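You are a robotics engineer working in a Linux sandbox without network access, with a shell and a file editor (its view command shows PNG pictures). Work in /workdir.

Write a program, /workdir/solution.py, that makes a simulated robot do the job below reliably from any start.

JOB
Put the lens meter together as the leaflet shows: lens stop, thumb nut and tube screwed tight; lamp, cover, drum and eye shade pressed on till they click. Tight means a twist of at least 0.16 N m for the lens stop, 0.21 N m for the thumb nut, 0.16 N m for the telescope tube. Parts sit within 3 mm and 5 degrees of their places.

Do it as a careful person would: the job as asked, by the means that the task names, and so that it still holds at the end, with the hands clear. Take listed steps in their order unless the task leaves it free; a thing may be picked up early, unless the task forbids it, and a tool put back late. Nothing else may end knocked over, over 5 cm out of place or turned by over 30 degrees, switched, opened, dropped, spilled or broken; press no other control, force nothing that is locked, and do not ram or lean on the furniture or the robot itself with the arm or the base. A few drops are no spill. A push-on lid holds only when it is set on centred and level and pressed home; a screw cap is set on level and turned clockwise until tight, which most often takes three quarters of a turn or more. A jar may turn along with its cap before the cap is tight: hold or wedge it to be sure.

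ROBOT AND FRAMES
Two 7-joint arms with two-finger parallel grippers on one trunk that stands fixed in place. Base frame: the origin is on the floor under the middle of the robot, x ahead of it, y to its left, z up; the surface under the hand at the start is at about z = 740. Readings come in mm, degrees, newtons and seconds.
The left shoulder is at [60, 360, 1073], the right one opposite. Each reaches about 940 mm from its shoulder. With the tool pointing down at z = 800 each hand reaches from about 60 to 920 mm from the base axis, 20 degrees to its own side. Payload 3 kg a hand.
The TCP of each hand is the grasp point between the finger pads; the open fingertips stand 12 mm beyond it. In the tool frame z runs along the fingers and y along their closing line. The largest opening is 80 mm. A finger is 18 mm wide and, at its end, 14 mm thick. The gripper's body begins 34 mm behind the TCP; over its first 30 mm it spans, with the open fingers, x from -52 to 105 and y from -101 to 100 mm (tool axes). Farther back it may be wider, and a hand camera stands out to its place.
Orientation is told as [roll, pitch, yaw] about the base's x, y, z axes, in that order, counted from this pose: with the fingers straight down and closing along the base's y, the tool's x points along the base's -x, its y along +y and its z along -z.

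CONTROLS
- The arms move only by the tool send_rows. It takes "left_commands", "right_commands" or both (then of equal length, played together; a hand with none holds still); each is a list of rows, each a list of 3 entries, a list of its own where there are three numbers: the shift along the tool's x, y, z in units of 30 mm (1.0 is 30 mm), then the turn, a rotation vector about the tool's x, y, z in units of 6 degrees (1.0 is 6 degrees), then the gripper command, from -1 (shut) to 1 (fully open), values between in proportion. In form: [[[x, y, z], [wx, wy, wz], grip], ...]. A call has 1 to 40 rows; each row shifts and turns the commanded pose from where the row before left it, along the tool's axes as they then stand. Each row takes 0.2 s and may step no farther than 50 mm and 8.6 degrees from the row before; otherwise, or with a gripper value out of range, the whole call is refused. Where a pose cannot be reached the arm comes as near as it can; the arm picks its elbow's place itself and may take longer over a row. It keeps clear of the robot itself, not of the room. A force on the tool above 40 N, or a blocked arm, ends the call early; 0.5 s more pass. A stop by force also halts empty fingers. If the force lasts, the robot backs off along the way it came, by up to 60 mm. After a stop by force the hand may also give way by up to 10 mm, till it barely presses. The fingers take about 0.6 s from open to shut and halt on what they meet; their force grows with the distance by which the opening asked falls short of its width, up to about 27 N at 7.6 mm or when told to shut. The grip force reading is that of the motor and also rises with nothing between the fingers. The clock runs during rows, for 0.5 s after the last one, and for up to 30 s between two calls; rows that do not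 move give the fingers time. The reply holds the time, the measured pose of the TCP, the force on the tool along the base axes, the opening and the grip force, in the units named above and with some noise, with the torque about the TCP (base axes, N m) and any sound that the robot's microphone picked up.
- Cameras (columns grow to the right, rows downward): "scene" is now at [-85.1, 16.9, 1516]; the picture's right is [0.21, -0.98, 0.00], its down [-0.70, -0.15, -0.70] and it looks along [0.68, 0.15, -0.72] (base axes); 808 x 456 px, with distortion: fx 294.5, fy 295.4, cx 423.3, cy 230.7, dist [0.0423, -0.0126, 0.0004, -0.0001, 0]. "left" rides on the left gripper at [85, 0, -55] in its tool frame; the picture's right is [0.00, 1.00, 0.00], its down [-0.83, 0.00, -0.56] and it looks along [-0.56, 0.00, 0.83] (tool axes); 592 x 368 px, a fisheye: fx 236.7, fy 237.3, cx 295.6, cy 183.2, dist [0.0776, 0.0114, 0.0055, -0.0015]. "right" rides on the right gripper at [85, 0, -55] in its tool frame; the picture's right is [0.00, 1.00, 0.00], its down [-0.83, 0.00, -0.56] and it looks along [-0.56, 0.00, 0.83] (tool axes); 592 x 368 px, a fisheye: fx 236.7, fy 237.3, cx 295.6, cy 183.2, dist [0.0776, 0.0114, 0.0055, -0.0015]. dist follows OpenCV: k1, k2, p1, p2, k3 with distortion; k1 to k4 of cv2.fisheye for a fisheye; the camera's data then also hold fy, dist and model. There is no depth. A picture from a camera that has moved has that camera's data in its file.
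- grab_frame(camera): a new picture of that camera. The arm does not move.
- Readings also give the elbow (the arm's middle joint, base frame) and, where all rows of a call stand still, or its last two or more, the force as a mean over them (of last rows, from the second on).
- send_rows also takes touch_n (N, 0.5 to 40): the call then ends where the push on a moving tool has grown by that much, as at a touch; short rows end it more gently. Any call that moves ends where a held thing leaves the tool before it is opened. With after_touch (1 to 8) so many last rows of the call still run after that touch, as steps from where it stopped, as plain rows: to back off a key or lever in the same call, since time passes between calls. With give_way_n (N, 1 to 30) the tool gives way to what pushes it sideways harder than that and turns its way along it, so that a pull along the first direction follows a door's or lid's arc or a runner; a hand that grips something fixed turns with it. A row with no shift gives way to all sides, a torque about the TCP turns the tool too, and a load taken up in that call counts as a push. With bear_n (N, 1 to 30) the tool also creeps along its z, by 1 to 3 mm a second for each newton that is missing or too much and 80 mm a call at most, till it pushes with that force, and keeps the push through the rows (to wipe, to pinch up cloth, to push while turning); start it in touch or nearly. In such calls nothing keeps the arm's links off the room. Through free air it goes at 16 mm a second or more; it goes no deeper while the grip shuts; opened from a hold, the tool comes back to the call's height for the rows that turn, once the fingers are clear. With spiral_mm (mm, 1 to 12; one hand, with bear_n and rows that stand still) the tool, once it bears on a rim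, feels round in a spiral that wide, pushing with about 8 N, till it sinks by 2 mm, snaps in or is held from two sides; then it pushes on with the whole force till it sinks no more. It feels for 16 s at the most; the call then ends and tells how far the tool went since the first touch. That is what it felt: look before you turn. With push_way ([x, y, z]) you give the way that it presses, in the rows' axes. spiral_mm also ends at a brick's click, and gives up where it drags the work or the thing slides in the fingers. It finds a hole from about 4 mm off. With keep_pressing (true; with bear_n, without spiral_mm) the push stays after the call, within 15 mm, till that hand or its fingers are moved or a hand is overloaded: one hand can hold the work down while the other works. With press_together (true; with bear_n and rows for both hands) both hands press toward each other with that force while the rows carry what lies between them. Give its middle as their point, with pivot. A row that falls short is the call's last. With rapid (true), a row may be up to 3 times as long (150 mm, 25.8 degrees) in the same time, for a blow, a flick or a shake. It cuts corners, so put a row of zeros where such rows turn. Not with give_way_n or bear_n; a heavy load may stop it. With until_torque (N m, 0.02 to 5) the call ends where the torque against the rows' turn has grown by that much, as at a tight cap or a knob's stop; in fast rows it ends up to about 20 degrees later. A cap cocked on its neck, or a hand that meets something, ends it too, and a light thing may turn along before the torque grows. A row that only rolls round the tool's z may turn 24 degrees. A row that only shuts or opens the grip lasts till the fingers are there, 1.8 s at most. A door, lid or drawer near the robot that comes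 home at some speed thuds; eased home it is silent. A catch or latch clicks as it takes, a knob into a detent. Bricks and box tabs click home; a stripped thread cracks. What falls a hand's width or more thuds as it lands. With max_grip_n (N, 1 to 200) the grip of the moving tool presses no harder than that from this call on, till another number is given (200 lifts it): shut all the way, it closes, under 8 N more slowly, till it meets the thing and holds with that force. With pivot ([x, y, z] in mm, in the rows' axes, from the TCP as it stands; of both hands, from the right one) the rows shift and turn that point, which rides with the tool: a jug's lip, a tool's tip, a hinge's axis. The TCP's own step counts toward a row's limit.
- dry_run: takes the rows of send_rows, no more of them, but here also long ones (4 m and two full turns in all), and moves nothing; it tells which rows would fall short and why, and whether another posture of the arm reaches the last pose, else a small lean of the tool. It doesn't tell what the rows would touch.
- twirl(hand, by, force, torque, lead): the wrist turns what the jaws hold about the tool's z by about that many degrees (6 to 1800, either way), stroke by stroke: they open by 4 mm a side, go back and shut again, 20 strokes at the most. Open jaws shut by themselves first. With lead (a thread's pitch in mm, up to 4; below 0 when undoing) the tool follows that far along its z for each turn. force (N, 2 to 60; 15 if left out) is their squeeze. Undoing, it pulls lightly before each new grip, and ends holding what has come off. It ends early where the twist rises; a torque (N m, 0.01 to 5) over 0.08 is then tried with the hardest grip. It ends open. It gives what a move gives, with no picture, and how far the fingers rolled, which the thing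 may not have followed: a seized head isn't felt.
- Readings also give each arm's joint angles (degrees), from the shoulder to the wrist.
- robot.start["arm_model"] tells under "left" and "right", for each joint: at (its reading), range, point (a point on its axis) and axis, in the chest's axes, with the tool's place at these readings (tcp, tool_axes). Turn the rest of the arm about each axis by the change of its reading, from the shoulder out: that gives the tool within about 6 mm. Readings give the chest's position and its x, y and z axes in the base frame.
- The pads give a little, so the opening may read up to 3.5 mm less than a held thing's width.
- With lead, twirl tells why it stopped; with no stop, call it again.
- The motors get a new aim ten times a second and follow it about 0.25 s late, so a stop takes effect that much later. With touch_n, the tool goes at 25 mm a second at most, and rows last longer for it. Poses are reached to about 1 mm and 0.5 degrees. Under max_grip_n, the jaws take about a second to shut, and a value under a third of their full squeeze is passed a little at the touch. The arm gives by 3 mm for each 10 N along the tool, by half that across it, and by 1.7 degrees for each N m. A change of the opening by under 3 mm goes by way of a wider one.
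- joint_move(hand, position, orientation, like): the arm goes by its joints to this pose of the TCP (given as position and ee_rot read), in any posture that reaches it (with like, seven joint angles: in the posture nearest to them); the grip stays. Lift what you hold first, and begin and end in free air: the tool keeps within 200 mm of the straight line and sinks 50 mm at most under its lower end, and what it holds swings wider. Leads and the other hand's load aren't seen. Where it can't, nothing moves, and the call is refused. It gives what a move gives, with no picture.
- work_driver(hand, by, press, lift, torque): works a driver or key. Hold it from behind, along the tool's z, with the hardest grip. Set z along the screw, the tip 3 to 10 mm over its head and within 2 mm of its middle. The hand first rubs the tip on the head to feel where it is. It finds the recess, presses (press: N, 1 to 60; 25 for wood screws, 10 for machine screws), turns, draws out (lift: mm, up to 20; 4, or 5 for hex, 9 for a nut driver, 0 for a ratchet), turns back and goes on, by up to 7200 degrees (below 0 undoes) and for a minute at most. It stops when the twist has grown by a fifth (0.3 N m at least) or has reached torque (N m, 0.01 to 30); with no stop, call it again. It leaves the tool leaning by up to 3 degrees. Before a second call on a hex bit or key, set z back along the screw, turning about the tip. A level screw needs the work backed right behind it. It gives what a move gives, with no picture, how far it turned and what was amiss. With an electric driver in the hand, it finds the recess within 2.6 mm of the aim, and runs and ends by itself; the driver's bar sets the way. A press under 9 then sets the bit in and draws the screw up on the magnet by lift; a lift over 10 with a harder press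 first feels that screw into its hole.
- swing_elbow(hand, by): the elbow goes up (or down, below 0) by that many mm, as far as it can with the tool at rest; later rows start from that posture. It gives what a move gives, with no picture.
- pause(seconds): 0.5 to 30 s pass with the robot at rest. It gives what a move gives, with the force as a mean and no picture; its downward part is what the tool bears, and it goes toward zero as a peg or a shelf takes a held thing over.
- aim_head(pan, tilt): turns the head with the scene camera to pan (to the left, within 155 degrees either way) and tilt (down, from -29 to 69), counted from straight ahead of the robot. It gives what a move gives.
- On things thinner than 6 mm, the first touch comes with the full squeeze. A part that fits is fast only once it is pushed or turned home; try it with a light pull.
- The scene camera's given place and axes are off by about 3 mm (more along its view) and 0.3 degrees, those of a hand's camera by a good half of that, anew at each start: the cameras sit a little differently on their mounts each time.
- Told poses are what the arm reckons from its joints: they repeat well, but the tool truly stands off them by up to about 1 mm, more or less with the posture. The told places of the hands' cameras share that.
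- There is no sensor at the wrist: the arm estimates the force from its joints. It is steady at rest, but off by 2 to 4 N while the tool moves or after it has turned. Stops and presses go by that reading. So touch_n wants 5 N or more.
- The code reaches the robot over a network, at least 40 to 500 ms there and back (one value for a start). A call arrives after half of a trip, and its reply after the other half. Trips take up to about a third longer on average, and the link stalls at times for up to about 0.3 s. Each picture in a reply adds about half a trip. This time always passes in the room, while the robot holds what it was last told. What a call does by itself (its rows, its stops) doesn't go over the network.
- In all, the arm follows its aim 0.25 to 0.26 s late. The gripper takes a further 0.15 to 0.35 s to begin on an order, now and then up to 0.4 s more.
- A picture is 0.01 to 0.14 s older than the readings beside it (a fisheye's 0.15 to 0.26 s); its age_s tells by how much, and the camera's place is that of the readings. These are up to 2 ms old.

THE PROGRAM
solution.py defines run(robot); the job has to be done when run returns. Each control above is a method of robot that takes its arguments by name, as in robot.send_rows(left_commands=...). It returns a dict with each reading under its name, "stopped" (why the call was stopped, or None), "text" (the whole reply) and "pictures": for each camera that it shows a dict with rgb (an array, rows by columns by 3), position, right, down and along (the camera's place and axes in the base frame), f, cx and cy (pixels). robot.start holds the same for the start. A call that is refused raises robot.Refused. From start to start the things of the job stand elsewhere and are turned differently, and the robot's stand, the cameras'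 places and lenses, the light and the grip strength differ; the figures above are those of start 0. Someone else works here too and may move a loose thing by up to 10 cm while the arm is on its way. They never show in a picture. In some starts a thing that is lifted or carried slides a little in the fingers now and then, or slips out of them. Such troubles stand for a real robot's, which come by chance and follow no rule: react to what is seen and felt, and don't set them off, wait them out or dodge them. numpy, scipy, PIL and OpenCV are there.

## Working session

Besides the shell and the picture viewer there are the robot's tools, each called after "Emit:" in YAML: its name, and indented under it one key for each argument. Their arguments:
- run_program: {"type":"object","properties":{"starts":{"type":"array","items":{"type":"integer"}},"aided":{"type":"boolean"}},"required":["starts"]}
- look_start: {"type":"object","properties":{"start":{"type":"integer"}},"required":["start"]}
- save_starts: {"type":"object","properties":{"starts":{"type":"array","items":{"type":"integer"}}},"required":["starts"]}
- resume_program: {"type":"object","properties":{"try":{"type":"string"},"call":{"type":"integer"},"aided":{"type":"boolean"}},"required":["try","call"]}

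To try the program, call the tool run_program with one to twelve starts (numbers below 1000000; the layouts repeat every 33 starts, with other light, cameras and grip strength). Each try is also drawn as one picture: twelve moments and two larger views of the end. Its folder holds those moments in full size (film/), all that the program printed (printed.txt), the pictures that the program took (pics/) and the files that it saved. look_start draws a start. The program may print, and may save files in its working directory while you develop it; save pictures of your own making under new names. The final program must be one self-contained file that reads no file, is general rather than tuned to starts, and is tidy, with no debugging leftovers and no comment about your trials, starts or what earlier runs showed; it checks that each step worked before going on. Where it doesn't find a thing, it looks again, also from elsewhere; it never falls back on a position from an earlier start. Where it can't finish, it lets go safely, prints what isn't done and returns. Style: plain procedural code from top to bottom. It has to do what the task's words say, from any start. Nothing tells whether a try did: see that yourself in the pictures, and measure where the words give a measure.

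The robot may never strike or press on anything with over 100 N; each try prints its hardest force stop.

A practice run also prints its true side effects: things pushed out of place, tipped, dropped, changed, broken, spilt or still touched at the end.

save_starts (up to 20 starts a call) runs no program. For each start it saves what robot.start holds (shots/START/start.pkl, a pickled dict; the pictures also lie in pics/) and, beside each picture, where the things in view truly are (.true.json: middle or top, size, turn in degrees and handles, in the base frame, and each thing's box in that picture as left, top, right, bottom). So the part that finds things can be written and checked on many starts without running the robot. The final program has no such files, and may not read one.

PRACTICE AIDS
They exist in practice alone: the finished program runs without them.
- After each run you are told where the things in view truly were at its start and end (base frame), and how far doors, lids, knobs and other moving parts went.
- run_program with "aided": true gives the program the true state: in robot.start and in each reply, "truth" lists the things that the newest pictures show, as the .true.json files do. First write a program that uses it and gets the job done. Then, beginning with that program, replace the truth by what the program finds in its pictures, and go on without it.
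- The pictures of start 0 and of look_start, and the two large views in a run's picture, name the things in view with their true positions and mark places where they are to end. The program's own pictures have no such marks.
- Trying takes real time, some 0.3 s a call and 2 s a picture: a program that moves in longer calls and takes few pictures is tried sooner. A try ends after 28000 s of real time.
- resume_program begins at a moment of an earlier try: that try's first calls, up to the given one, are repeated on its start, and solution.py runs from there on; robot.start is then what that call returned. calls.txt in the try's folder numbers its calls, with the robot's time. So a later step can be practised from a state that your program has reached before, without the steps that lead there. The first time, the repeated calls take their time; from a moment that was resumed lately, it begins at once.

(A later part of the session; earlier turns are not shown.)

```bash
cd /workdir && ls && wc -l src/* dev/* && cat src/a_model.py
```

```text
dev
pics
runs
shots
solution.py
src
start0
tmp
Stop: lead 2mm, rests at z58.5, home z53 after ~1050deg; 12N grip slips at ~0.27Nm. Table OK at first go. Fingertip press 6N gave 'snap' on cover.
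Planner NONE cases (hand body vs base/leaflet): 5,6,11,12,18,20,22,25,29 arm; 8,14 pad; 10 cover; 11 drum; 21 battery/table; 24,25,29 pin; 29,30 table; 25 eyepiece (dev/t8.py S.. ; dev/t11.py S:kind draws). Ideas: shallow grips, skewed grips, roll, push, move base.
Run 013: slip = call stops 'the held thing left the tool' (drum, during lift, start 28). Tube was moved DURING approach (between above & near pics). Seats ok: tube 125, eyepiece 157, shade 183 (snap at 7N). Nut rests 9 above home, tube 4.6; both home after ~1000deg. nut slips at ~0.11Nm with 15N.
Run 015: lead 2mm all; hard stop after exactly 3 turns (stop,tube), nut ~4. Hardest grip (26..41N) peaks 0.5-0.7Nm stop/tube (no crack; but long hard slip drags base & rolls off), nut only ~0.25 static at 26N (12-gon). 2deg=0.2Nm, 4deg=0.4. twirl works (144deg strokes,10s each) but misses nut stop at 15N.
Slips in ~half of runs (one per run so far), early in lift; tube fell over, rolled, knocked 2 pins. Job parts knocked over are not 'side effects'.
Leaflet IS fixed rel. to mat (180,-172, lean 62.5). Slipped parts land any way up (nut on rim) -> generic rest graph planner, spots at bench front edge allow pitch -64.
   178 src/a_model.py
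   233 src/b_fit.py
   249 src/c_find.py
   175 src/d_room.py
   137 src/e_move.py
   211 src/f_plan.py
    59 src/g_survey.py
   185 src/h_job.py
    20 dev/build.py
    54 dev/debug.py
    56 dev/env.py
     7 dev/f2.py
    30 dev/f3.py
    28 dev/f4.py
    20 dev/fitbase.py
    38 dev/fitparts.py
   111 dev/geo.py
    47 dev/lib0.py
    34 dev/mv0.py
     9 dev/show.py
    13 dev/t1.py
    25 dev/t10.py
    17 dev/t11.py
    17 dev/t12.py
    25 dev/t2.py
    49 dev/t3.py
    17 dev/t4.py
    16 dev/t5.py
    18 dev/t6.py
    18 dev/t7.py
    11 dev/t8.py
    20 dev/t9.py
    18 dev/v.py
    45 dev/x1.py
    20 dev/x2.py
    39 dev/x3.py
  2249 total
"""Put the hand lens meter together as its leaflet shows.

Lengths are in mm and angles in degrees; a pose is a 4 x 4 matrix.
"""
import itertools

import cv2
import numpy as np
from scipy.spatial import ConvexHull
from scipy.spatial.transform import Rotation

# ---------------------------------------------------------------- shapes

# A solid is (form, x, y, a, b, bottom, top, paint). A "box" is a by b wide and
# a "cone" has radius a below and b above; a "slot" or "bore" is a hollow of such a
# form in the solids just before it.
SHAPES = {
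    "mat": [("box", 0, 0, 300, 680, -0.5, 0, "mat")],
    "finger pads": [("box", 0.4, side * 44.1, 17.5, 8.2, -5.6, 10, "black") for side in (-1, 1)],
    "base": [
        ("box", 0, 0, 152, 186, 1, 40, "cream"),
        ("box", -43, -69, 47, 23, 40, 43, "black"),
        ("box", 0, 71, 66, 38, 40, 124, "cream"),
        ("cone", 0, 71, 4, 4, 124, 166, None),
        ("cone", -24, 71, 3, 3, 124, 136, None),
        ("cone", 24, 71, 3, 3, 124, 136, None),
        ("cone", 0, -7, 11, 11, 40, 65, None),
        ("cone", -42, 30, 5.5, 5.5, 40, 88, None),
        ("cone", 42, 30, 5.5, 5.5, 40, 88, None),
        ("cone", -42, 30, 3, 3, 88, 102, None),
        ("cone", 42, 30, 3, 3, 88, 102, None),
        ("box", 58, 5, 15.6, 15.6, 40, 72, "cream"),
        ("box", 58, 5, 10, 10, 72, 96, None),
        ("cone", -54, -11, 4, 4, 40, 51, None),
        ("box", 58, -42, 25.6, 63.6, 40, 45, "cream"),
        ("slot", 58, -42, 19.2, 57.2, 40, 45, None),
        ("bore", -54, -69, 7.5, 7.5, 10, 43, None),
        ("bore", -32, -69, 7.5, 7.5, 10, 43, None),
        ("bore", 0, -7, 6.4, 6.4, 45, 65, "black"),
    ],
    "lamp": [("cone", 0, 0, 8, 8, 13, 24, "green"), ("cone", 0, 0, 6, 6, 0, 13, "brass")],
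    "battery": [("cone", 0, 0, 7, 7, 0, 31, "green"), ("cone", 0, 0, 7, 7, 31, 48, "brass")],
    "wheel": [("cone", 0, 0, 28, 28, 0, 12, "white"), ("bore", 0, 0, 11.6, 11.6, 0, 12, None)],
    "cover": [("box", 0, 0, 53.2, 29.2, 0, 22.8, "blue"), ("slot", 0, 0, 48, 24, 0, 20, None)],
    "drum": [("cone", 0, 0, 16.5, 16.5, 0, 20, "orange"), ("bore", 0, 0, 4.4, 4.4, 0, 12, None)],
    "stop": [
        ("cone", 0, 0, 16.6, 16.6, 0, 29, "black"),
        ("cone", 0, 0, 16.6, 7, 29, 45, "black"),
    ],
    "table": [
        ("box", 0, 0, 112, 14, 0, 18, "teal"),
        ("bore", -42, 0, 3.5, 3.5, 0, 18, None),
        ("bore", 42, 0, 3.5, 3.5, 0, 18, None),
    ],
    "pad": [("box", 0, 0, 18, 56, 0, 14, None), ("box", 0, 0, 15, 53, 14, 14.6, "purple")],
    "arm": [
        ("box", 0, 0, 20, 20, 0, 20, "yellow"),
        ("box", 0, -43, 16, 66, 0, 12, "yellow"),
        ("slot", 0, 0, 10.8, 10.8, 0, 20, None),
        ("bore", 0, -28, 2.4, 2.4, 0, 12, None),
        ("bore", 0, -47, 2.4, 2.4, 0, 12, None),
        ("bore", 0, -66, 2.4, 2.4, 0, 12, None),
    ],
    "pin": [("cone", 0, 0, 5, 5, 11.5, 25.6, "red"), ("cone", 0, 0, 2, 2, 0, 11.5, None)],
    "bridge": [
        ("box", 0, 0, 72, 42, 0, 26, "cream"),
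        ("box", 0, -41.5, 32, 41, 0, 10, "cream"),
        ("cone", 0, -78, 20, 20, 0, 10, "cream"),
        ("bore", 0, -78, 13.4, 13.4, 0, 10, None),
        ("bore", 0, 0, 4.7, 4.7, 0, 26, None),
        ("bore", -24, 0, 3.4, 3.4, 0, 26, None),
        ("bore", 24, 0, 3.4, 3.4, 0, 26, None),
    ],
    "tube": [
        ("cone", 0, 0, 16, 16, 9, 45, "steel"),
        ("cone", 0, 0, 12.5, 12.5, 0, 9, "brass"),
        ("bore", 0, 0, 11, 11, 0, 45, "black"),
    ],
    "nut": [
        ("cone", 0, 0, 15, 15, 5, 15, "brass"),
        ("cone", 0, 0, 8, 8, 0, 5, "brass"),
        ("bore", 0, 0, 4.3, 4.3, 0, 15, None),
    ],
    "eyepiece": [
        ("cone", 0, 0, 14.8, 14.8, 13.5, 26, "blue"),
        ("cone", 0, 0, 10, 10, 0, 13.5, "steel"),
        ("cone", 0, 0, 12, 12, 26, 32, "black"),
        ("bore", 0, 0, 8.3, 8.3, 31.9, 32, None),
    ],
    "shade": [
        ("cone", 0, 0, 15.8, 15.8, 0, 7, "black"),
        ("cone", 0, 0, 15.8, 19, 7, 15, "black"),
        ("bore", 0, 0, 12.5, 17, 7, 15, "black"),
        ("bore", 0, 0, 12.5, 12.5, 0, 7, "black"),
    ],
}

# The bench and its fittings, counted from the mat: the top, the rack, the glasses
# and their case, the scrap tray, the neighbour's work, the wall and, as flights of
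# steps, the two leaning leaflets.
FIXTURES = [
    ("box", 200, 0, 760, 2400, -30, 0, None),
    ("box", -111, 205, 44, 198, 0, 19, None),
    ("box", 38, -450, 350, 64, 0, 30, None),
    ("box", 38, -535, 350, 110, 0, 52, None),
    ("box", 30, -750, 200, 200, 0, 45, None),
    ("box", 200, -750, 160, 200, 0, 230, None),
    ("box", -55, 590, 145, 395, 0, 35, None),
    ("box", -70, 640, 150, 190, 0, 150, None),
    ("box", 520, 0, 160, 1800, 0, 600, None),
    *[("box", x + 0.52 * top, y, 100, 424, 0, top, None)
      for x, y in ((224, -172), (128, 612)) for top in range(10, 271, 10)],
]

# The hand behind its fingers, in the tool frame: body, plug, camera and wrist.
HAND = [
    ("box", 0, 0, 41, 204, -46, -34, None),
    ("box", 0, 0, 52, 206, -70, -46, None),
    ("box", 0, 0, 64, 206, -126, -70, None),
    ("box", -39, 0, 28, 44, -84, -43, None),
    ("box", 93, 0, 46, 48, -100, -46, None),
    ("box", 50, 0, 40, 44, -105, -68, None),
    ("box", -45, 0, 88, 52, -155, -112, None),
    ("box", 0, 0, 90, 90, -250, -105, None),
]

ROUND = {"lamp", "battery", "wheel", "drum", "stop", "pin", "tube", "nut", "eyepiece", "shade"}

# What is known so far: the robot, its last readings and where things are.
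NOW = {}

# ---------------------------------------------------------------- poses

TABLE_Z = 740.0
DOWN = np.diag([-1.0, 1.0, -1.0, 1.0])


def shift(x=0.0, y=0.0, z=0.0):
    pose = np.eye(4)
    pose[:3, 3] = x, y, z
    return pose


def turn(x=0.0, y=0.0, z=0.0):
    pose = np.eye(4)
    pose[:3, :3] = cv2.Rodrigues(np.radians([x, y, z]))[0]
    return pose


def inverse(pose):
    return np.linalg.inv(pose)


def carry(pose, points):
    return np.asarray(points, float) @ pose[:3, :3].T + pose[:3, 3]


def unit(vectors):
    return vectors / (np.linalg.norm(vectors, axis=-1, keepdims=True) + 1e-12)


def turn_of(pose):
    return Rotation.from_matrix(pose[:3, :3]).as_rotvec(degrees=True)


def apart(a, b):
    """Distance and angle between two poses."""
    return np.linalg.norm(a[:3, 3] - b[:3, 3]), np.linalg.norm(turn_of(inverse(a) @ b))


def hollow(solid):
    return solid[0] in ("bore", "slot")


def square(solid):
    return solid[0] in ("box", "slot")
```

```bash
cd /workdir && cat src/b_fit.py src/c_find.py
```

```text
# ---------------------------------------------------------------- cameras


def told_pose(picture):
    pose = shift(*picture["position"])
    u, _, v = np.linalg.svd(np.array([picture["right"], picture["down"], picture["along"]]).T)
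    pose[:3, :3] = u @ v
    return pose


def make_view(name, picture, tool_pose, width):
    """A picture, with the pose and the finger opening of the tool that carries the camera."""
    return dict(picture, name=name, tool=tool_pose, width=width, rgb=np.float32(picture["rgb"]))


def eye_pose(view):
    return view["tool"] @ NOW["mount"][view["name"]]


def to_pixels(view, points):
    x, y, z = np.moveaxis(carry(inverse(eye_pose(view)), points), -1, 0)
    k = view["dist"]
    r = np.hypot(x, y) + 1e-9
    if view["model"] == "fisheye":
        t = np.minimum(np.arctan2(r, z), 1.7)
        bent = t * np.polyval([k[3], k[2], k[1], k[0], 1], t * t)
    else:
        t = np.minimum(r / np.maximum(z, 1e-3), 2.0)
        bent = t * np.polyval([k[4], k[1], k[0], 1], t * t)
    return np.stack([x * bent / r * view["f"] + view["cx"], y * bent / r * view["fy"] + view["cy"]], -1)


def to_rays(view, pixels):
    """Directions of a hand camera's pixels in the base frame."""
    flat = (np.asarray(pixels, float) - [view["cx"], view["cy"]]) / [view["f"], view["fy"]]
    k = view["dist"]
    known = np.linspace(0, 1.7, 600)
    t = np.interp(np.linalg.norm(flat, axis=-1, keepdims=True),
                  known * np.polyval([k[3], k[2], k[1], k[0], 1], known ** 2), known)
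    return np.concatenate([unit(flat) * np.sin(t), np.cos(t)], -1) @ eye_pose(view)[:3, :3].T


def in_picture(view, pixels):
    height, width = view["rgb"].shape[:2]
    u, v = pixels[..., 0], pixels[..., 1]
    inside = (u > 3) & (u < width - 4) & (v > 3) & (v < height - 4)
    return inside & (np.hypot(u - view["cx"], v - view["cy"]) < 0.485 * width)


def sample(image, pixels, how=cv2.INTER_LINEAR):
    pixels = np.float32(pixels)
    return cv2.remap(image, pixels[..., 0], pixels[..., 1], how)


# ---------------------------------------------------------------- what a shape looks like


def span(solid, eye, rays):
    """Distances at which rays from the eye enter and leave a solid."""
    _, x, y, a, b, bottom, top, _ = solid
    skin = 0.03 if hollow(solid) else -0.03
    start = eye - [x, y, (bottom + top) / 2]
    rays = rays + 1e-9
    axes = [0, 1, 2] if square(solid) else [2]
    half = np.array([a, b, top - bottom])[axes] / 2 + skin
    one, two = (-half - start[axes]) / rays[:, axes], (half - start[axes]) / rays[:, axes]
    enter, leave = np.minimum(one, two).max(1), np.maximum(one, two).min(1)
    if square(solid):
        return enter, leave
    growth = (b - a) / (top - bottom) * rays[:, 2]
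    radius = (a + b) / 2 + skin + (b - a) / (top - bottom) * start[2]
    qa = rays[:, 0] ** 2 + rays[:, 1] ** 2 - growth ** 2
    qb = rays[:, :2] @ start[:2] - radius * growth
    root = qb ** 2 - qa * (start[:2] @ start[:2] - radius ** 2)
    reach = np.sqrt(np.maximum(root, 0))
    near = np.where((qa < 0) & (growth < 0), -np.inf, (-qb - reach) / qa)
    far = np.where((qa < 0) & (growth > 0), np.inf, (-qb + reach) / qa)
    return np.maximum(enter, near), np.minimum(leave, far)


def cast(solids, pose, eye, rays):
    """For each ray: how far it gets into a shape's space, and which solid stops it."""
    eye, rays = carry(inverse(pose), eye), rays @ pose[:3, :3]
    depth, which = np.full(len(rays), np.inf), np.full(len(rays), -1)
    holes = []
    for i in reversed(range(len(solids))):
        enter, leave = span(solids[i], eye, rays)
        if hollow(solids[i]):
            holes = [(i, enter, leave)] + (holes if holes and holes[0][0] == i + 1 else [])
        elif np.any(enter < leave):
            met = np.full(len(rays), i)
            for j, opens, ends in holes:
                through = (opens <= enter) & (enter < ends)
                enter, met = np.where(through, ends, enter), np.where(through, j, met)
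            nearer = (enter < leave) & (enter > 0) & (enter < depth)
            depth, which = np.where(nearer, enter, depth), np.where(nearer, met, which)
    return depth, which


def line_points(start, end, step):
    start, end = np.array(start, float), np.array(end, float)
    count = max(1, int(np.linalg.norm(end - start) / step))
    along = (np.arange(count)[:, None] + 0.5) / count
    return np.c_[start + along * (end - start), np.tile(unit(end - start), (count, 1))]


def creases(solids, step):
    """Points along a shape's sharp edges, each followed by the edge's direction."""
    key = (tuple(solids), step)
    if key not in NOW["creases"]:
        found = []
        for solid in solids:
            _, x, y, a, b, bottom, top, _ = solid
            levels = [(b, top), (a, bottom)] if top - bottom > 1 else [(b, top)]
            if square(solid):
                corners = [(x + i * a / 2, y + j * b / 2) for i, j in ((-1, -1), (1, -1), (1, 1), (-1, 1))]
                for one, two in zip(corners, corners[1:] + corners[:1]):
                    found += [line_points((*one, z), (*two, z), step) for _, z in levels]
                    if top - bottom > 5:
                        found.append(line_points((*one, bottom), (*one, top), step))
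                continue
            for radius, z in levels:
                t = np.linspace(0, 2 * np.pi, max(8, int(6.3 * radius / step)), endpoint=False)
                found.append(np.c_[x + radius * np.cos(t), y + radius * np.sin(t), z + 0 * t,
                                   -np.sin(t), np.cos(t), 0 * t])
        NOW["creases"][key] = np.unique(np.vstack(found), axis=0)
    return NOW["creases"][key]


def flanks(solids, eye, step):
    """Like creases, for the lines where round solids turn away from the eye."""
    found = []
    for solid in solids:
        form, x, y, a, b, bottom, top, _ = solid
        east, north, up = eye - [x, y, bottom]
        lean = (a + (b - a) / (top - bottom) * up) / (np.hypot(east, north) + 1e-9)
        if form == "cone" and abs(lean) < 1:
            for side in (-1, 1):
                t = np.arctan2(north, east) + side * np.arccos(lean)
                found.append(line_points((x + a * np.cos(t), y + a * np.sin(t), bottom),
                                         (x + b * np.cos(t), y + b * np.sin(t), top), step))
    return found


def own_hand(view):
    """The hand as far as it hides things from its own camera."""
    solids = [("box", 0, 0, 50, 206, -110, -33, None)]
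    for side in (-1, 1):
        solids.append(("box", 0, side * (view["width"] / 2 + 7.5), 20, 17, -12, 13, None))
        solids.append(("box", 0, side * (view["width"] / 2 + 17), 23, 22, -35, -6, None))
    return solids, view["tool"]


def unhidden(view, points, screens):
    """Which points the camera sees past the screens, a list of (solids, pose)."""
    eye = eye_pose(view)[:3, 3]
    distance = np.linalg.norm(points - eye, axis=1)
    seen = in_picture(view, to_pixels(view, points))
    for solids, pose in screens:
        if seen.any():
            seen[seen] = cast(solids, pose, eye, unit(points[seen] - eye))[0] > distance[seen] - 0.4
    return seen


def outline(view, solids, pose, screens):
    """The edge points of a shape that a view shows, their pixels and their normals there.

    The last result is the share of the edges that the screens leave in sight.
    """
    eye = carry(inverse(pose), eye_pose(view)[:3, 3])
    step = float(np.clip(round(np.linalg.norm(eye) / 110), 1, 4))
    edges = np.vstack([creases(solids, step)] + flanks(solids, eye, step))
    distance = np.linalg.norm(edges[:, :3] - eye, axis=1)
    edges = edges[cast(solids, np.eye(4), eye, unit(edges[:, :3] - eye))[0] > distance - 0.4]
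    seen = unhidden(view, carry(pose, edges[:, :3]), screens)
    edges = edges[seen]
    points = carry(pose, edges[:, :3])
    pixels = to_pixels(view, points)
    along = unit(to_pixels(view, carry(pose, edges[:, :3] + 0.1 * edges[:, 3:])) - pixels)
    return points, pixels, along[:, ::-1] * [-1, 1], seen.sum() / max(1, len(seen))


# ---------------------------------------------------------------- fitting shapes to pictures


def nearest_edges(view, pixels, normals, reach):
    """Offset along each normal to the picture's edge there, and that edge's strength from 0 to 1."""
    steps = np.arange(-reach - 1, reach + 1.1, 0.25)
    lines = pixels[:, None] + normals[:, None] * steps[:, None]
    sideways = (normals[:, ::-1] * [-1, 1])[:, None]
    colours = sum(sample(view["rgb"], lines + side * sideways, cv2.INTER_CUBIC) for side in (-1, 0, 1)) / 3
    change = np.linalg.norm(colours[:, 6:] - colours[:, :-6], axis=2)
    before, middle, after = change[:, :-2], change[:, 1:-1], change[:, 2:]
    steps = steps[4:-4]
    merit = ((middle >= before) & (middle > after)) * middle * np.exp(-1.4 * (steps / reach) ** 2)
    at = np.arange(len(pixels)), merit.argmax(1)
    fine = 0.125 * (before[at] - after[at]) / (before[at] - 2 * middle[at] + after[at] - 1e-6)
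    strength = np.clip((middle[at] - 9) / 30, 0, 1) * (merit[at] > 0)
    return steps[at[1]] + np.clip(fine, -0.2, 0.2), strength


def edge_pulls(view, solids, pose, screens, reach, frame):
    """Normal equations for the shift and turn, in the frame's axes, that lays a shape on its picture."""
    points, pixels, normals, _ = outline(view, solids, pose, screens)
    if not len(points):
        return np.zeros((6, 6)), np.zeros(6), np.zeros(0)
    offsets, strength = nearest_edges(view, pixels, normals, reach)
    slopes = np.stack([((to_pixels(view, points + 0.05 * axis) - pixels) * normals).sum(1) / 0.05
                       for axis in frame[:3, :3].T], 1)
    slopes = np.c_[slopes, np.radians(np.cross(carry(inverse(frame), points), slopes))]
    weights = strength / (1 + (offsets / max(0.4, 0.7 * reach - 0.9)) ** 2)
    weighted = slopes.T * weights
    return weighted @ slopes, weighted @ offsets, np.minimum(1, 2 * strength) * (abs(offsets) < 0.9)


def fit(solids, pose, views, slack, reaches, frame=None, screens=()):
    """Lay a shape on the edges in the views; give its pose and the share of its edges found.

    slack tells how far it may shift along and turn about the axes of the frame.
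    """
    frame = shift(*pose[:3, 3]) if frame is None else frame
    stiffness = np.diag(1 / np.maximum(slack, 1e-4) ** 2)
    moved, fitted, found = np.zeros(6), pose, []
    for reach in reaches:
        matrix, vector, found = stiffness.copy(), -stiffness @ moved, [np.zeros(1)]
        for view in views:
            pulls = edge_pulls(view, solids, fitted, [own_hand(view), *screens], reach, frame)
            matrix, vector, found = matrix + pulls[0], vector + pulls[1], found + [pulls[2]]
        moved += np.linalg.solve(matrix, vector)
        fitted = frame @ shift(*moved[:3]) @ turn(*moved[3:]) @ inverse(frame) @ pose
    return fitted, np.concatenate(found).mean()


# ---------------------------------------------------------------- colours

# Log brightness against the mat and its spread; red over green and blue over
# yellow; the spread of these two along and across the hue.
PAINTS = {
    "mat": (-0.1, 0.25, -0.09, 0.14, 0.05, 0.035),
    "cream": (0.25, 0.3, 0.02, -0.09, 0.028, 0.018),
    "white": (0.45, 0.22, 0.0, -0.01, 0.022, 0.02),
    "steel": (-0.1, 0.4, -0.01, 0.03, 0.08, 0.035),
    "black": (-1.2, 0.33, -0.02, 0.05, 0.13, 0.07),
    "brass": (-0.2, 0.5, 0.17, -0.7, 0.24, 0.07),
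    "yellow": (0.0, 0.45, 0.14, -0.92, 0.25, 0.07),
    "orange": (-0.2, 0.4, 0.53, -0.84, 0.22, 0.08),
    "red": (-0.4, 0.35, 0.82, -0.42, 0.27, 0.1),
    "purple": (-0.3, 0.35, 0.37, 0.47, 0.17, 0.08),
    "blue": (-0.45, 0.4, -0.36, 0.7, 0.18, 0.09),
    "teal": (-0.4, 0.45, -0.6, 0.35, 0.17, 0.08),
    "green": (-0.5, 0.45, -0.44, -0.04, 0.15, 0.11),
}


def tones(view):
    logs = np.log(cv2.GaussianBlur(view["rgb"], (0, 0), 0.7) + 10)
    return logs @ np.float32([[1 / 3, 1, -0.5], [1 / 3, -1, -0.5], [1 / 3, 0, 1]])


def likeness(view, paint):
    """For each pixel, from 0 to 1, how much it looks like the paint."""
    if paint not in view:
        light, light_spread, red, blue, along, across = PAINTS[paint]
        hue = unit(np.array([red, blue]))
        scale = np.float32([[1 / light_spread, 0, 0], [0, *hue / along], [0, *hue[::-1] * [-1, 1] / across]])
        off = (tones(view) - np.float32(NOW["cast"][view["name"]] + [light, red, blue])) @ scale.T
        view[paint] = 1 / (1 + ((off ** 2).sum(2) / 5) ** 2)
    return view[paint]


def edge_maps(view):
    """For eight directions of the normal, how much each pixel looks like an edge."""
    if "edges" not in view:
        logs = np.log(cv2.GaussianBlur(view["rgb"], (0, 0), 0.8) + 40)
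        east, south = cv2.Sobel(logs, -1, 1, 0) / 8, cv2.Sobel(logs, -1, 0, 1) / 8
        slope = [np.linalg.norm(east * float(np.cos(t)) + south * float(np.sin(t)), axis=2)
                 for t in np.arange(8) * np.pi / 8]
        clear = np.maximum(np.array(slope) - 1.5 * np.roll(slope, 4, 0), 0)
        view["edges"] = np.uint8(255 * np.minimum(1, 1.25 * clear / (clear + 0.03)))
    return view["edges"]


def lattice(xs, ys, z=0.0):
    return np.stack(np.broadcast_arrays(*np.meshgrid(xs, ys, indexing="ij"), z), -1).astype(float)


def learn_cast(views):
    """Take each camera's brightness and colour cast from how it shows the mat."""
    points = carry(NOW["mat"], lattice(np.arange(-140, 141, 10), np.arange(-330, 331, 10))).reshape(-1, 3)
    for name in {view["name"] for view in views}:
        seen = [sample(tones(view), to_pixels(view, points)[None])[0][unhidden(view, points, [own_hand(view)])]
                for view in views if view["name"] == name]
        seen = np.vstack(seen)
        bluer = seen[seen[:, 2] > np.percentile(seen[:, 2], 75) - 0.07]
        NOW["cast"][name] = np.median(bluer, 0) - [0, *PAINTS["mat"][2:4]]


# ---------------------------------------------------------------- finding things

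# Patches by which a thing is first noticed: paint, middle, least and most area.
MARKS = {
    "base": [("black", (-43, -69, 43), 250, 1600)],
    "lamp": [("green", (0, 0, 19), 60, 500)],
    "battery": [("green", (0, 0, 14), 60, 750), ("brass", (0, 0, 41), 70, 520)],
    "wheel": [("white", (0, 0, 8), 500, 3000)],
    "cover": [("blue", (0, 0, 11), 400, 2900)],
    "drum": [("orange", (0, 0, 10), 300, 1600)],
    "stop": [("black", (0, 0, 20), 400, 2200)],
    "table": [("teal", (0, 0, 9), 200, 3500)],
    "pad": [("purple", (0, 0, 14), 150, 1200)],
    "arm": [("yellow", (0, -28, 8), 500, 2700)],
    "pin": [("red", (0, 0, 19), 35, 330)],
    "bridge": [("cream", (0, -22, 16), 1500, 8000), ("black", (0, 0, 25), 15, 110)],
    "tube": [("black", (0, 0, 44), 100, 600), ("brass", (0, 0, 3), 60, 600)],
    "nut": [("brass", (0, 0, 10), 250, 1200), ("yellow", (0, 0, 10), 250, 1200)],
    "eyepiece": [("blue", (0, 0, 20), 100, 1300)],
    "shade": [("black", (0, 0, 8), 300, 1800)],
}


def find_mat(views):
    """The pose of the blue work mat, or None."""
    points = lattice(np.arange(100, 1200, 5), np.arange(-1000, 1000, 5), TABLE_Z)
    blue = np.zeros(points.shape[:2], np.float32)
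    for view in views:
        tone, pixels = tones(view), to_pixels(view, points)
        grey = np.median(tone[tone[..., 0] > np.percentile(tone[..., 0], 45)], 0)
        light, red, bluish = np.moveaxis(sample(tone, pixels) - grey, -1, 0)
        like = (light > -0.8) & (red < -0.03) & (bluish > 0.09) & (bluish < 0.4) & in_picture(view, pixels)
        blue = np.maximum(blue, like)
    best, pose = 0.3, None
    for yaw in range(-44, 45, 2):
        x, y, _ = np.moveaxis(abs(carry(turn(z=-yaw), lattice(*[np.arange(-400, 401, 5)] * 2))), -1, 0)
        inside, around = (x <= 150) & (y <= 340), (x <= 180) & (y <= 370)
        match = cv2.filter2D(blue, -1, np.float32(2.0 * inside - around) / inside.sum())
        if match.max() > best:
            best, pose = match.max(), shift(*points.reshape(-1, 3)[match.argmax()]) @ turn(z=yaw)
    return pose


def corners(kind):
    return creases([solid for solid in SHAPES[kind] if not hollow(solid)], 2.0)[:, :3]


def middle(kind):
    solids = [solid for solid in SHAPES[kind] if not hollow(solid)]
    weights = [s[3] * s[4] * (s[6] - s[5]) * (1 if square(s) else np.pi) for s in solids]
    return np.average([(s[1], s[2], (s[5] + s[6]) / 2) for s in solids], 0, weights)


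def rests(kind):
    """The poses in which a part can lie on a level surface at z = 0, upright first."""
    planes, centre = ConvexHull(corners(kind)).equations, middle(kind)
    downs, poses = [np.array([0, 0, -1.0])], [np.eye(4)]
    for plane in planes[np.argsort(-planes[:, :3] @ centre - planes[:, 3])]:
        foot = centre - (plane[:3] @ centre + plane[3]) * plane[:3]
        down = np.array([np.hypot(*plane[:2]), 0, plane[2]]) if kind in ROUND else plane[:3]
        if (planes[:, :3] @ foot + planes[:, 3]).max() < 0.05 and max(np.dot(downs, down)) < 0.9:
            axis = unit(np.cross(down, [0, 0, -1]) + [0, 1e-6, 0])
            downs.append(down)
            poses.append(shift(z=-plane[3]) @ turn(*axis * np.degrees(np.arccos(np.clip(-down[2], -1, 1)))))
    return poses


def match(view, kind, pose, screens, moves):
    """How well the view shows the thing at the pose shifted by each move, and how much of it is in sight."""
    solids, screens, eye = SHAPES[kind], [own_hand(view), *screens], eye_pose(view)[:3, 3]
    if kind == "finger pads":
        screens = []
    points, pixels, normals, share = outline(view, solids, pose, screens)
    if share < 0.3 or len(points) < 8:
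        return np.zeros(len(moves)), 0.0

    def moved(points):
        at = to_pixels(view, points)
        slopes = np.stack([to_pixels(view, points + axis) - at for axis in np.eye(3)])
        at = np.rint(at + np.tensordot(moves, slopes, 1)).astype(int)
        return at[..., 1].clip(0, view["rgb"].shape[0] - 1), at[..., 0].clip(0, view["rgb"].shape[1] - 1)

    ways = np.rint(np.arctan2(normals[:, 1], normals[:, 0]) * 8 / np.pi).astype(int) % 8
    edges = edge_maps(view)[(ways, *moved(points))].mean(1) / 255
    low, high = pixels.min(0), pixels.max(0)
    step = max(1.0, np.sqrt(np.prod(high - low)) / 20)
    rim = int(np.ceil(2.5 / step)) + 1
    area = lattice(*[np.arange(a - rim * step, b + rim * step, step) for a, b in zip(low, high)])
    rays = to_rays(view, area[..., :2].reshape(-1, 2))
    depth, which = cast(solids, pose, eye, rays)
    surface = eye + rays * np.where(which < 0, np.linalg.norm(points.mean(0) - eye), depth)[:, None]
    seen = unhidden(view, surface, screens)
    paints = np.array([solid[7] or "" for solid in solids] + [""])[which]
    inside = [likeness(view, paint)[moved(surface[seen & (paints == paint)])] for paint in set(paints[seen]) - {""}]
    shape = np.uint8(which >= 0).reshape(area.shape[:2])
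    beyond = cv2.dilate(shape, None, iterations=rim) > cv2.dilate(shape, None, iterations=rim - 1)
    beyond = beyond.ravel() & seen
    if not inside or not beyond.any():
        return np.zeros(len(moves)), 0.0
    spill = likeness(view, MARKS[kind][0][0] if kind in MARKS else solids[0][7])[moved(surface[beyond])].mean(1)
    return np.sqrt(edges * np.hstack(inside).mean(1)) * (1 - 0.7 * spill), share


def nearest_views(views, point, screens, count):
    views = [view for view in views if unhidden(view, point[None], [own_hand(view), *screens])[0]]
    return sorted(views, key=lambda view: np.linalg.norm(eye_pose(view)[:3, 3] - point))[:count]


def best_match(views, kind, poses, screens, reach):
    """The best score and pose among the poses, each shifted over the table by up to reach."""
    moves = lattice(*[np.linspace(-reach, reach, 11)] * 2).reshape(-1, 3)
    best = 0.0, poses[0]
    for pose in poses:
        results = [match(view, kind, pose, screens, moves) for view in views]
        scores = sum(score * share for score, share in results) / max(0.8, sum(share for _, share in results))
        if np.max(scores) > best[0]:
            best = scores.max(), shift(*moves[scores.argmax()]) @ pose
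    return best


def spun(pose, point, angle):
    """The pose turned about the vertical through a point."""
    return shift(*point) @ turn(z=angle) @ shift(*-np.asarray(point)) @ pose


def on_bench(point):
    x, y, _ = carry(inverse(NOW["mat"]), point)
    return -210 < x < 370 and -620 < y < 560


def noticed(views, kind, rest, screens, within):
    """Places of the patches that could be marks of the thing lying in a rest, with their views and marks."""
    found = []
    for paint, mark, least, most in MARKS[kind]:
        for view in views:
            _, _, sizes, centres = cv2.connectedComponentsWithStats(np.uint8(likeness(view, paint) > 0.5))
            eye, rays = eye_pose(view)[:3, 3], to_rays(view, centres)
            depth = (carry(rest, mark)[2] - eye[2]) / np.minimum(rays[:, 2], -1e-3)
            places, areas = eye + rays * depth[:, None], sizes[:, 4] * (depth / view["f"]) ** 2
            likely = (areas > least) & (areas < most) & (sizes[:, 4] > 6) & (depth < 520)
            for i in np.flatnonzero(likely & unhidden(view, places, [own_hand(view), *screens])):
                if within(places[i]):
                    found.append((depth[i], places[i], view, mark))
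    kept = []
    for _, place, view, mark in sorted(found, key=lambda entry: entry[0]):
        if all(np.linalg.norm(place - other[0]) > 6 or mark != other[2] for other in kept):
            kept.append((place, view, mark))
    return kept


def candidates(views, kind, poses, screens, within=on_bench):
    """Scores and poses of what looks like the thing in one of the resting poses, best first."""
    rough = []
    for rest in poses:
        even = kind in ROUND and abs(rest[2, 2]) > 0.99
        for place, view, mark in noticed(views, kind, rest, screens, within):
            pose = shift(*place - carry(rest, mark)) @ rest
            tries = [spun(pose, place, yaw) for yaw in range(0, 1 if even else 360, 12)]
            rough.append((*best_match([view], kind, tries, screens, 9), mark, even))
    found = []
    for score, pose, mark, even in sorted(rough, key=lambda entry: -entry[0])[:10]:
        centre = carry(pose, middle(kind))
        if score < 0.3 or any(apart(pose, other)[0] < 5 and apart(pose, other)[1] < 15 for _, other in found):
            continue
        near = nearest_views(views, carry(pose, mark), screens, 3)
        tries = [spun(pose, centre, yaw) for yaw in ([0] if even else range(-8, 9, 2))]
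        pose = best_match(near, kind, tries, screens, 7)[1]
        pose = fit(SHAPES[kind], pose, near, [3, 3, 0, 0, 0, 0 if even else 3], (2, 1.5), screens=screens)[0]
        found.append((best_match(near, kind, [pose], screens, 0.5)[0], pose))
    return sorted(found, key=lambda entry: -entry[0])


def calibrate(views):
    """Correct a hand camera's told place by where its pictures show the open fingers."""
    hand = views[0]["name"]
    moves = np.stack(np.meshgrid(*[np.arange(-4.5, 4.6, 0.5)] * 3), -1).reshape(-1, 3)
    scores = sum(match(view, "finger pads", view["tool"], [], moves @ view["tool"][:3, :3].T)[0] for view in views)
    off = moves[scores.argmax()]
    for reach in (2, 1.5, 1.5, 1.5):
        pulls = [edge_pulls(view, SHAPES["finger pads"], view["tool"] @ shift(*off), [], reach, view["tool"])
                 for view in views]
        off = off + np.linalg.solve(sum(p[0] for p in pulls)[:3, :3] + np.eye(3), sum(p[1] for p in pulls)[:3])
    NOW["mount"][hand] = shift(*-off) @ NOW["mount"][hand]
```

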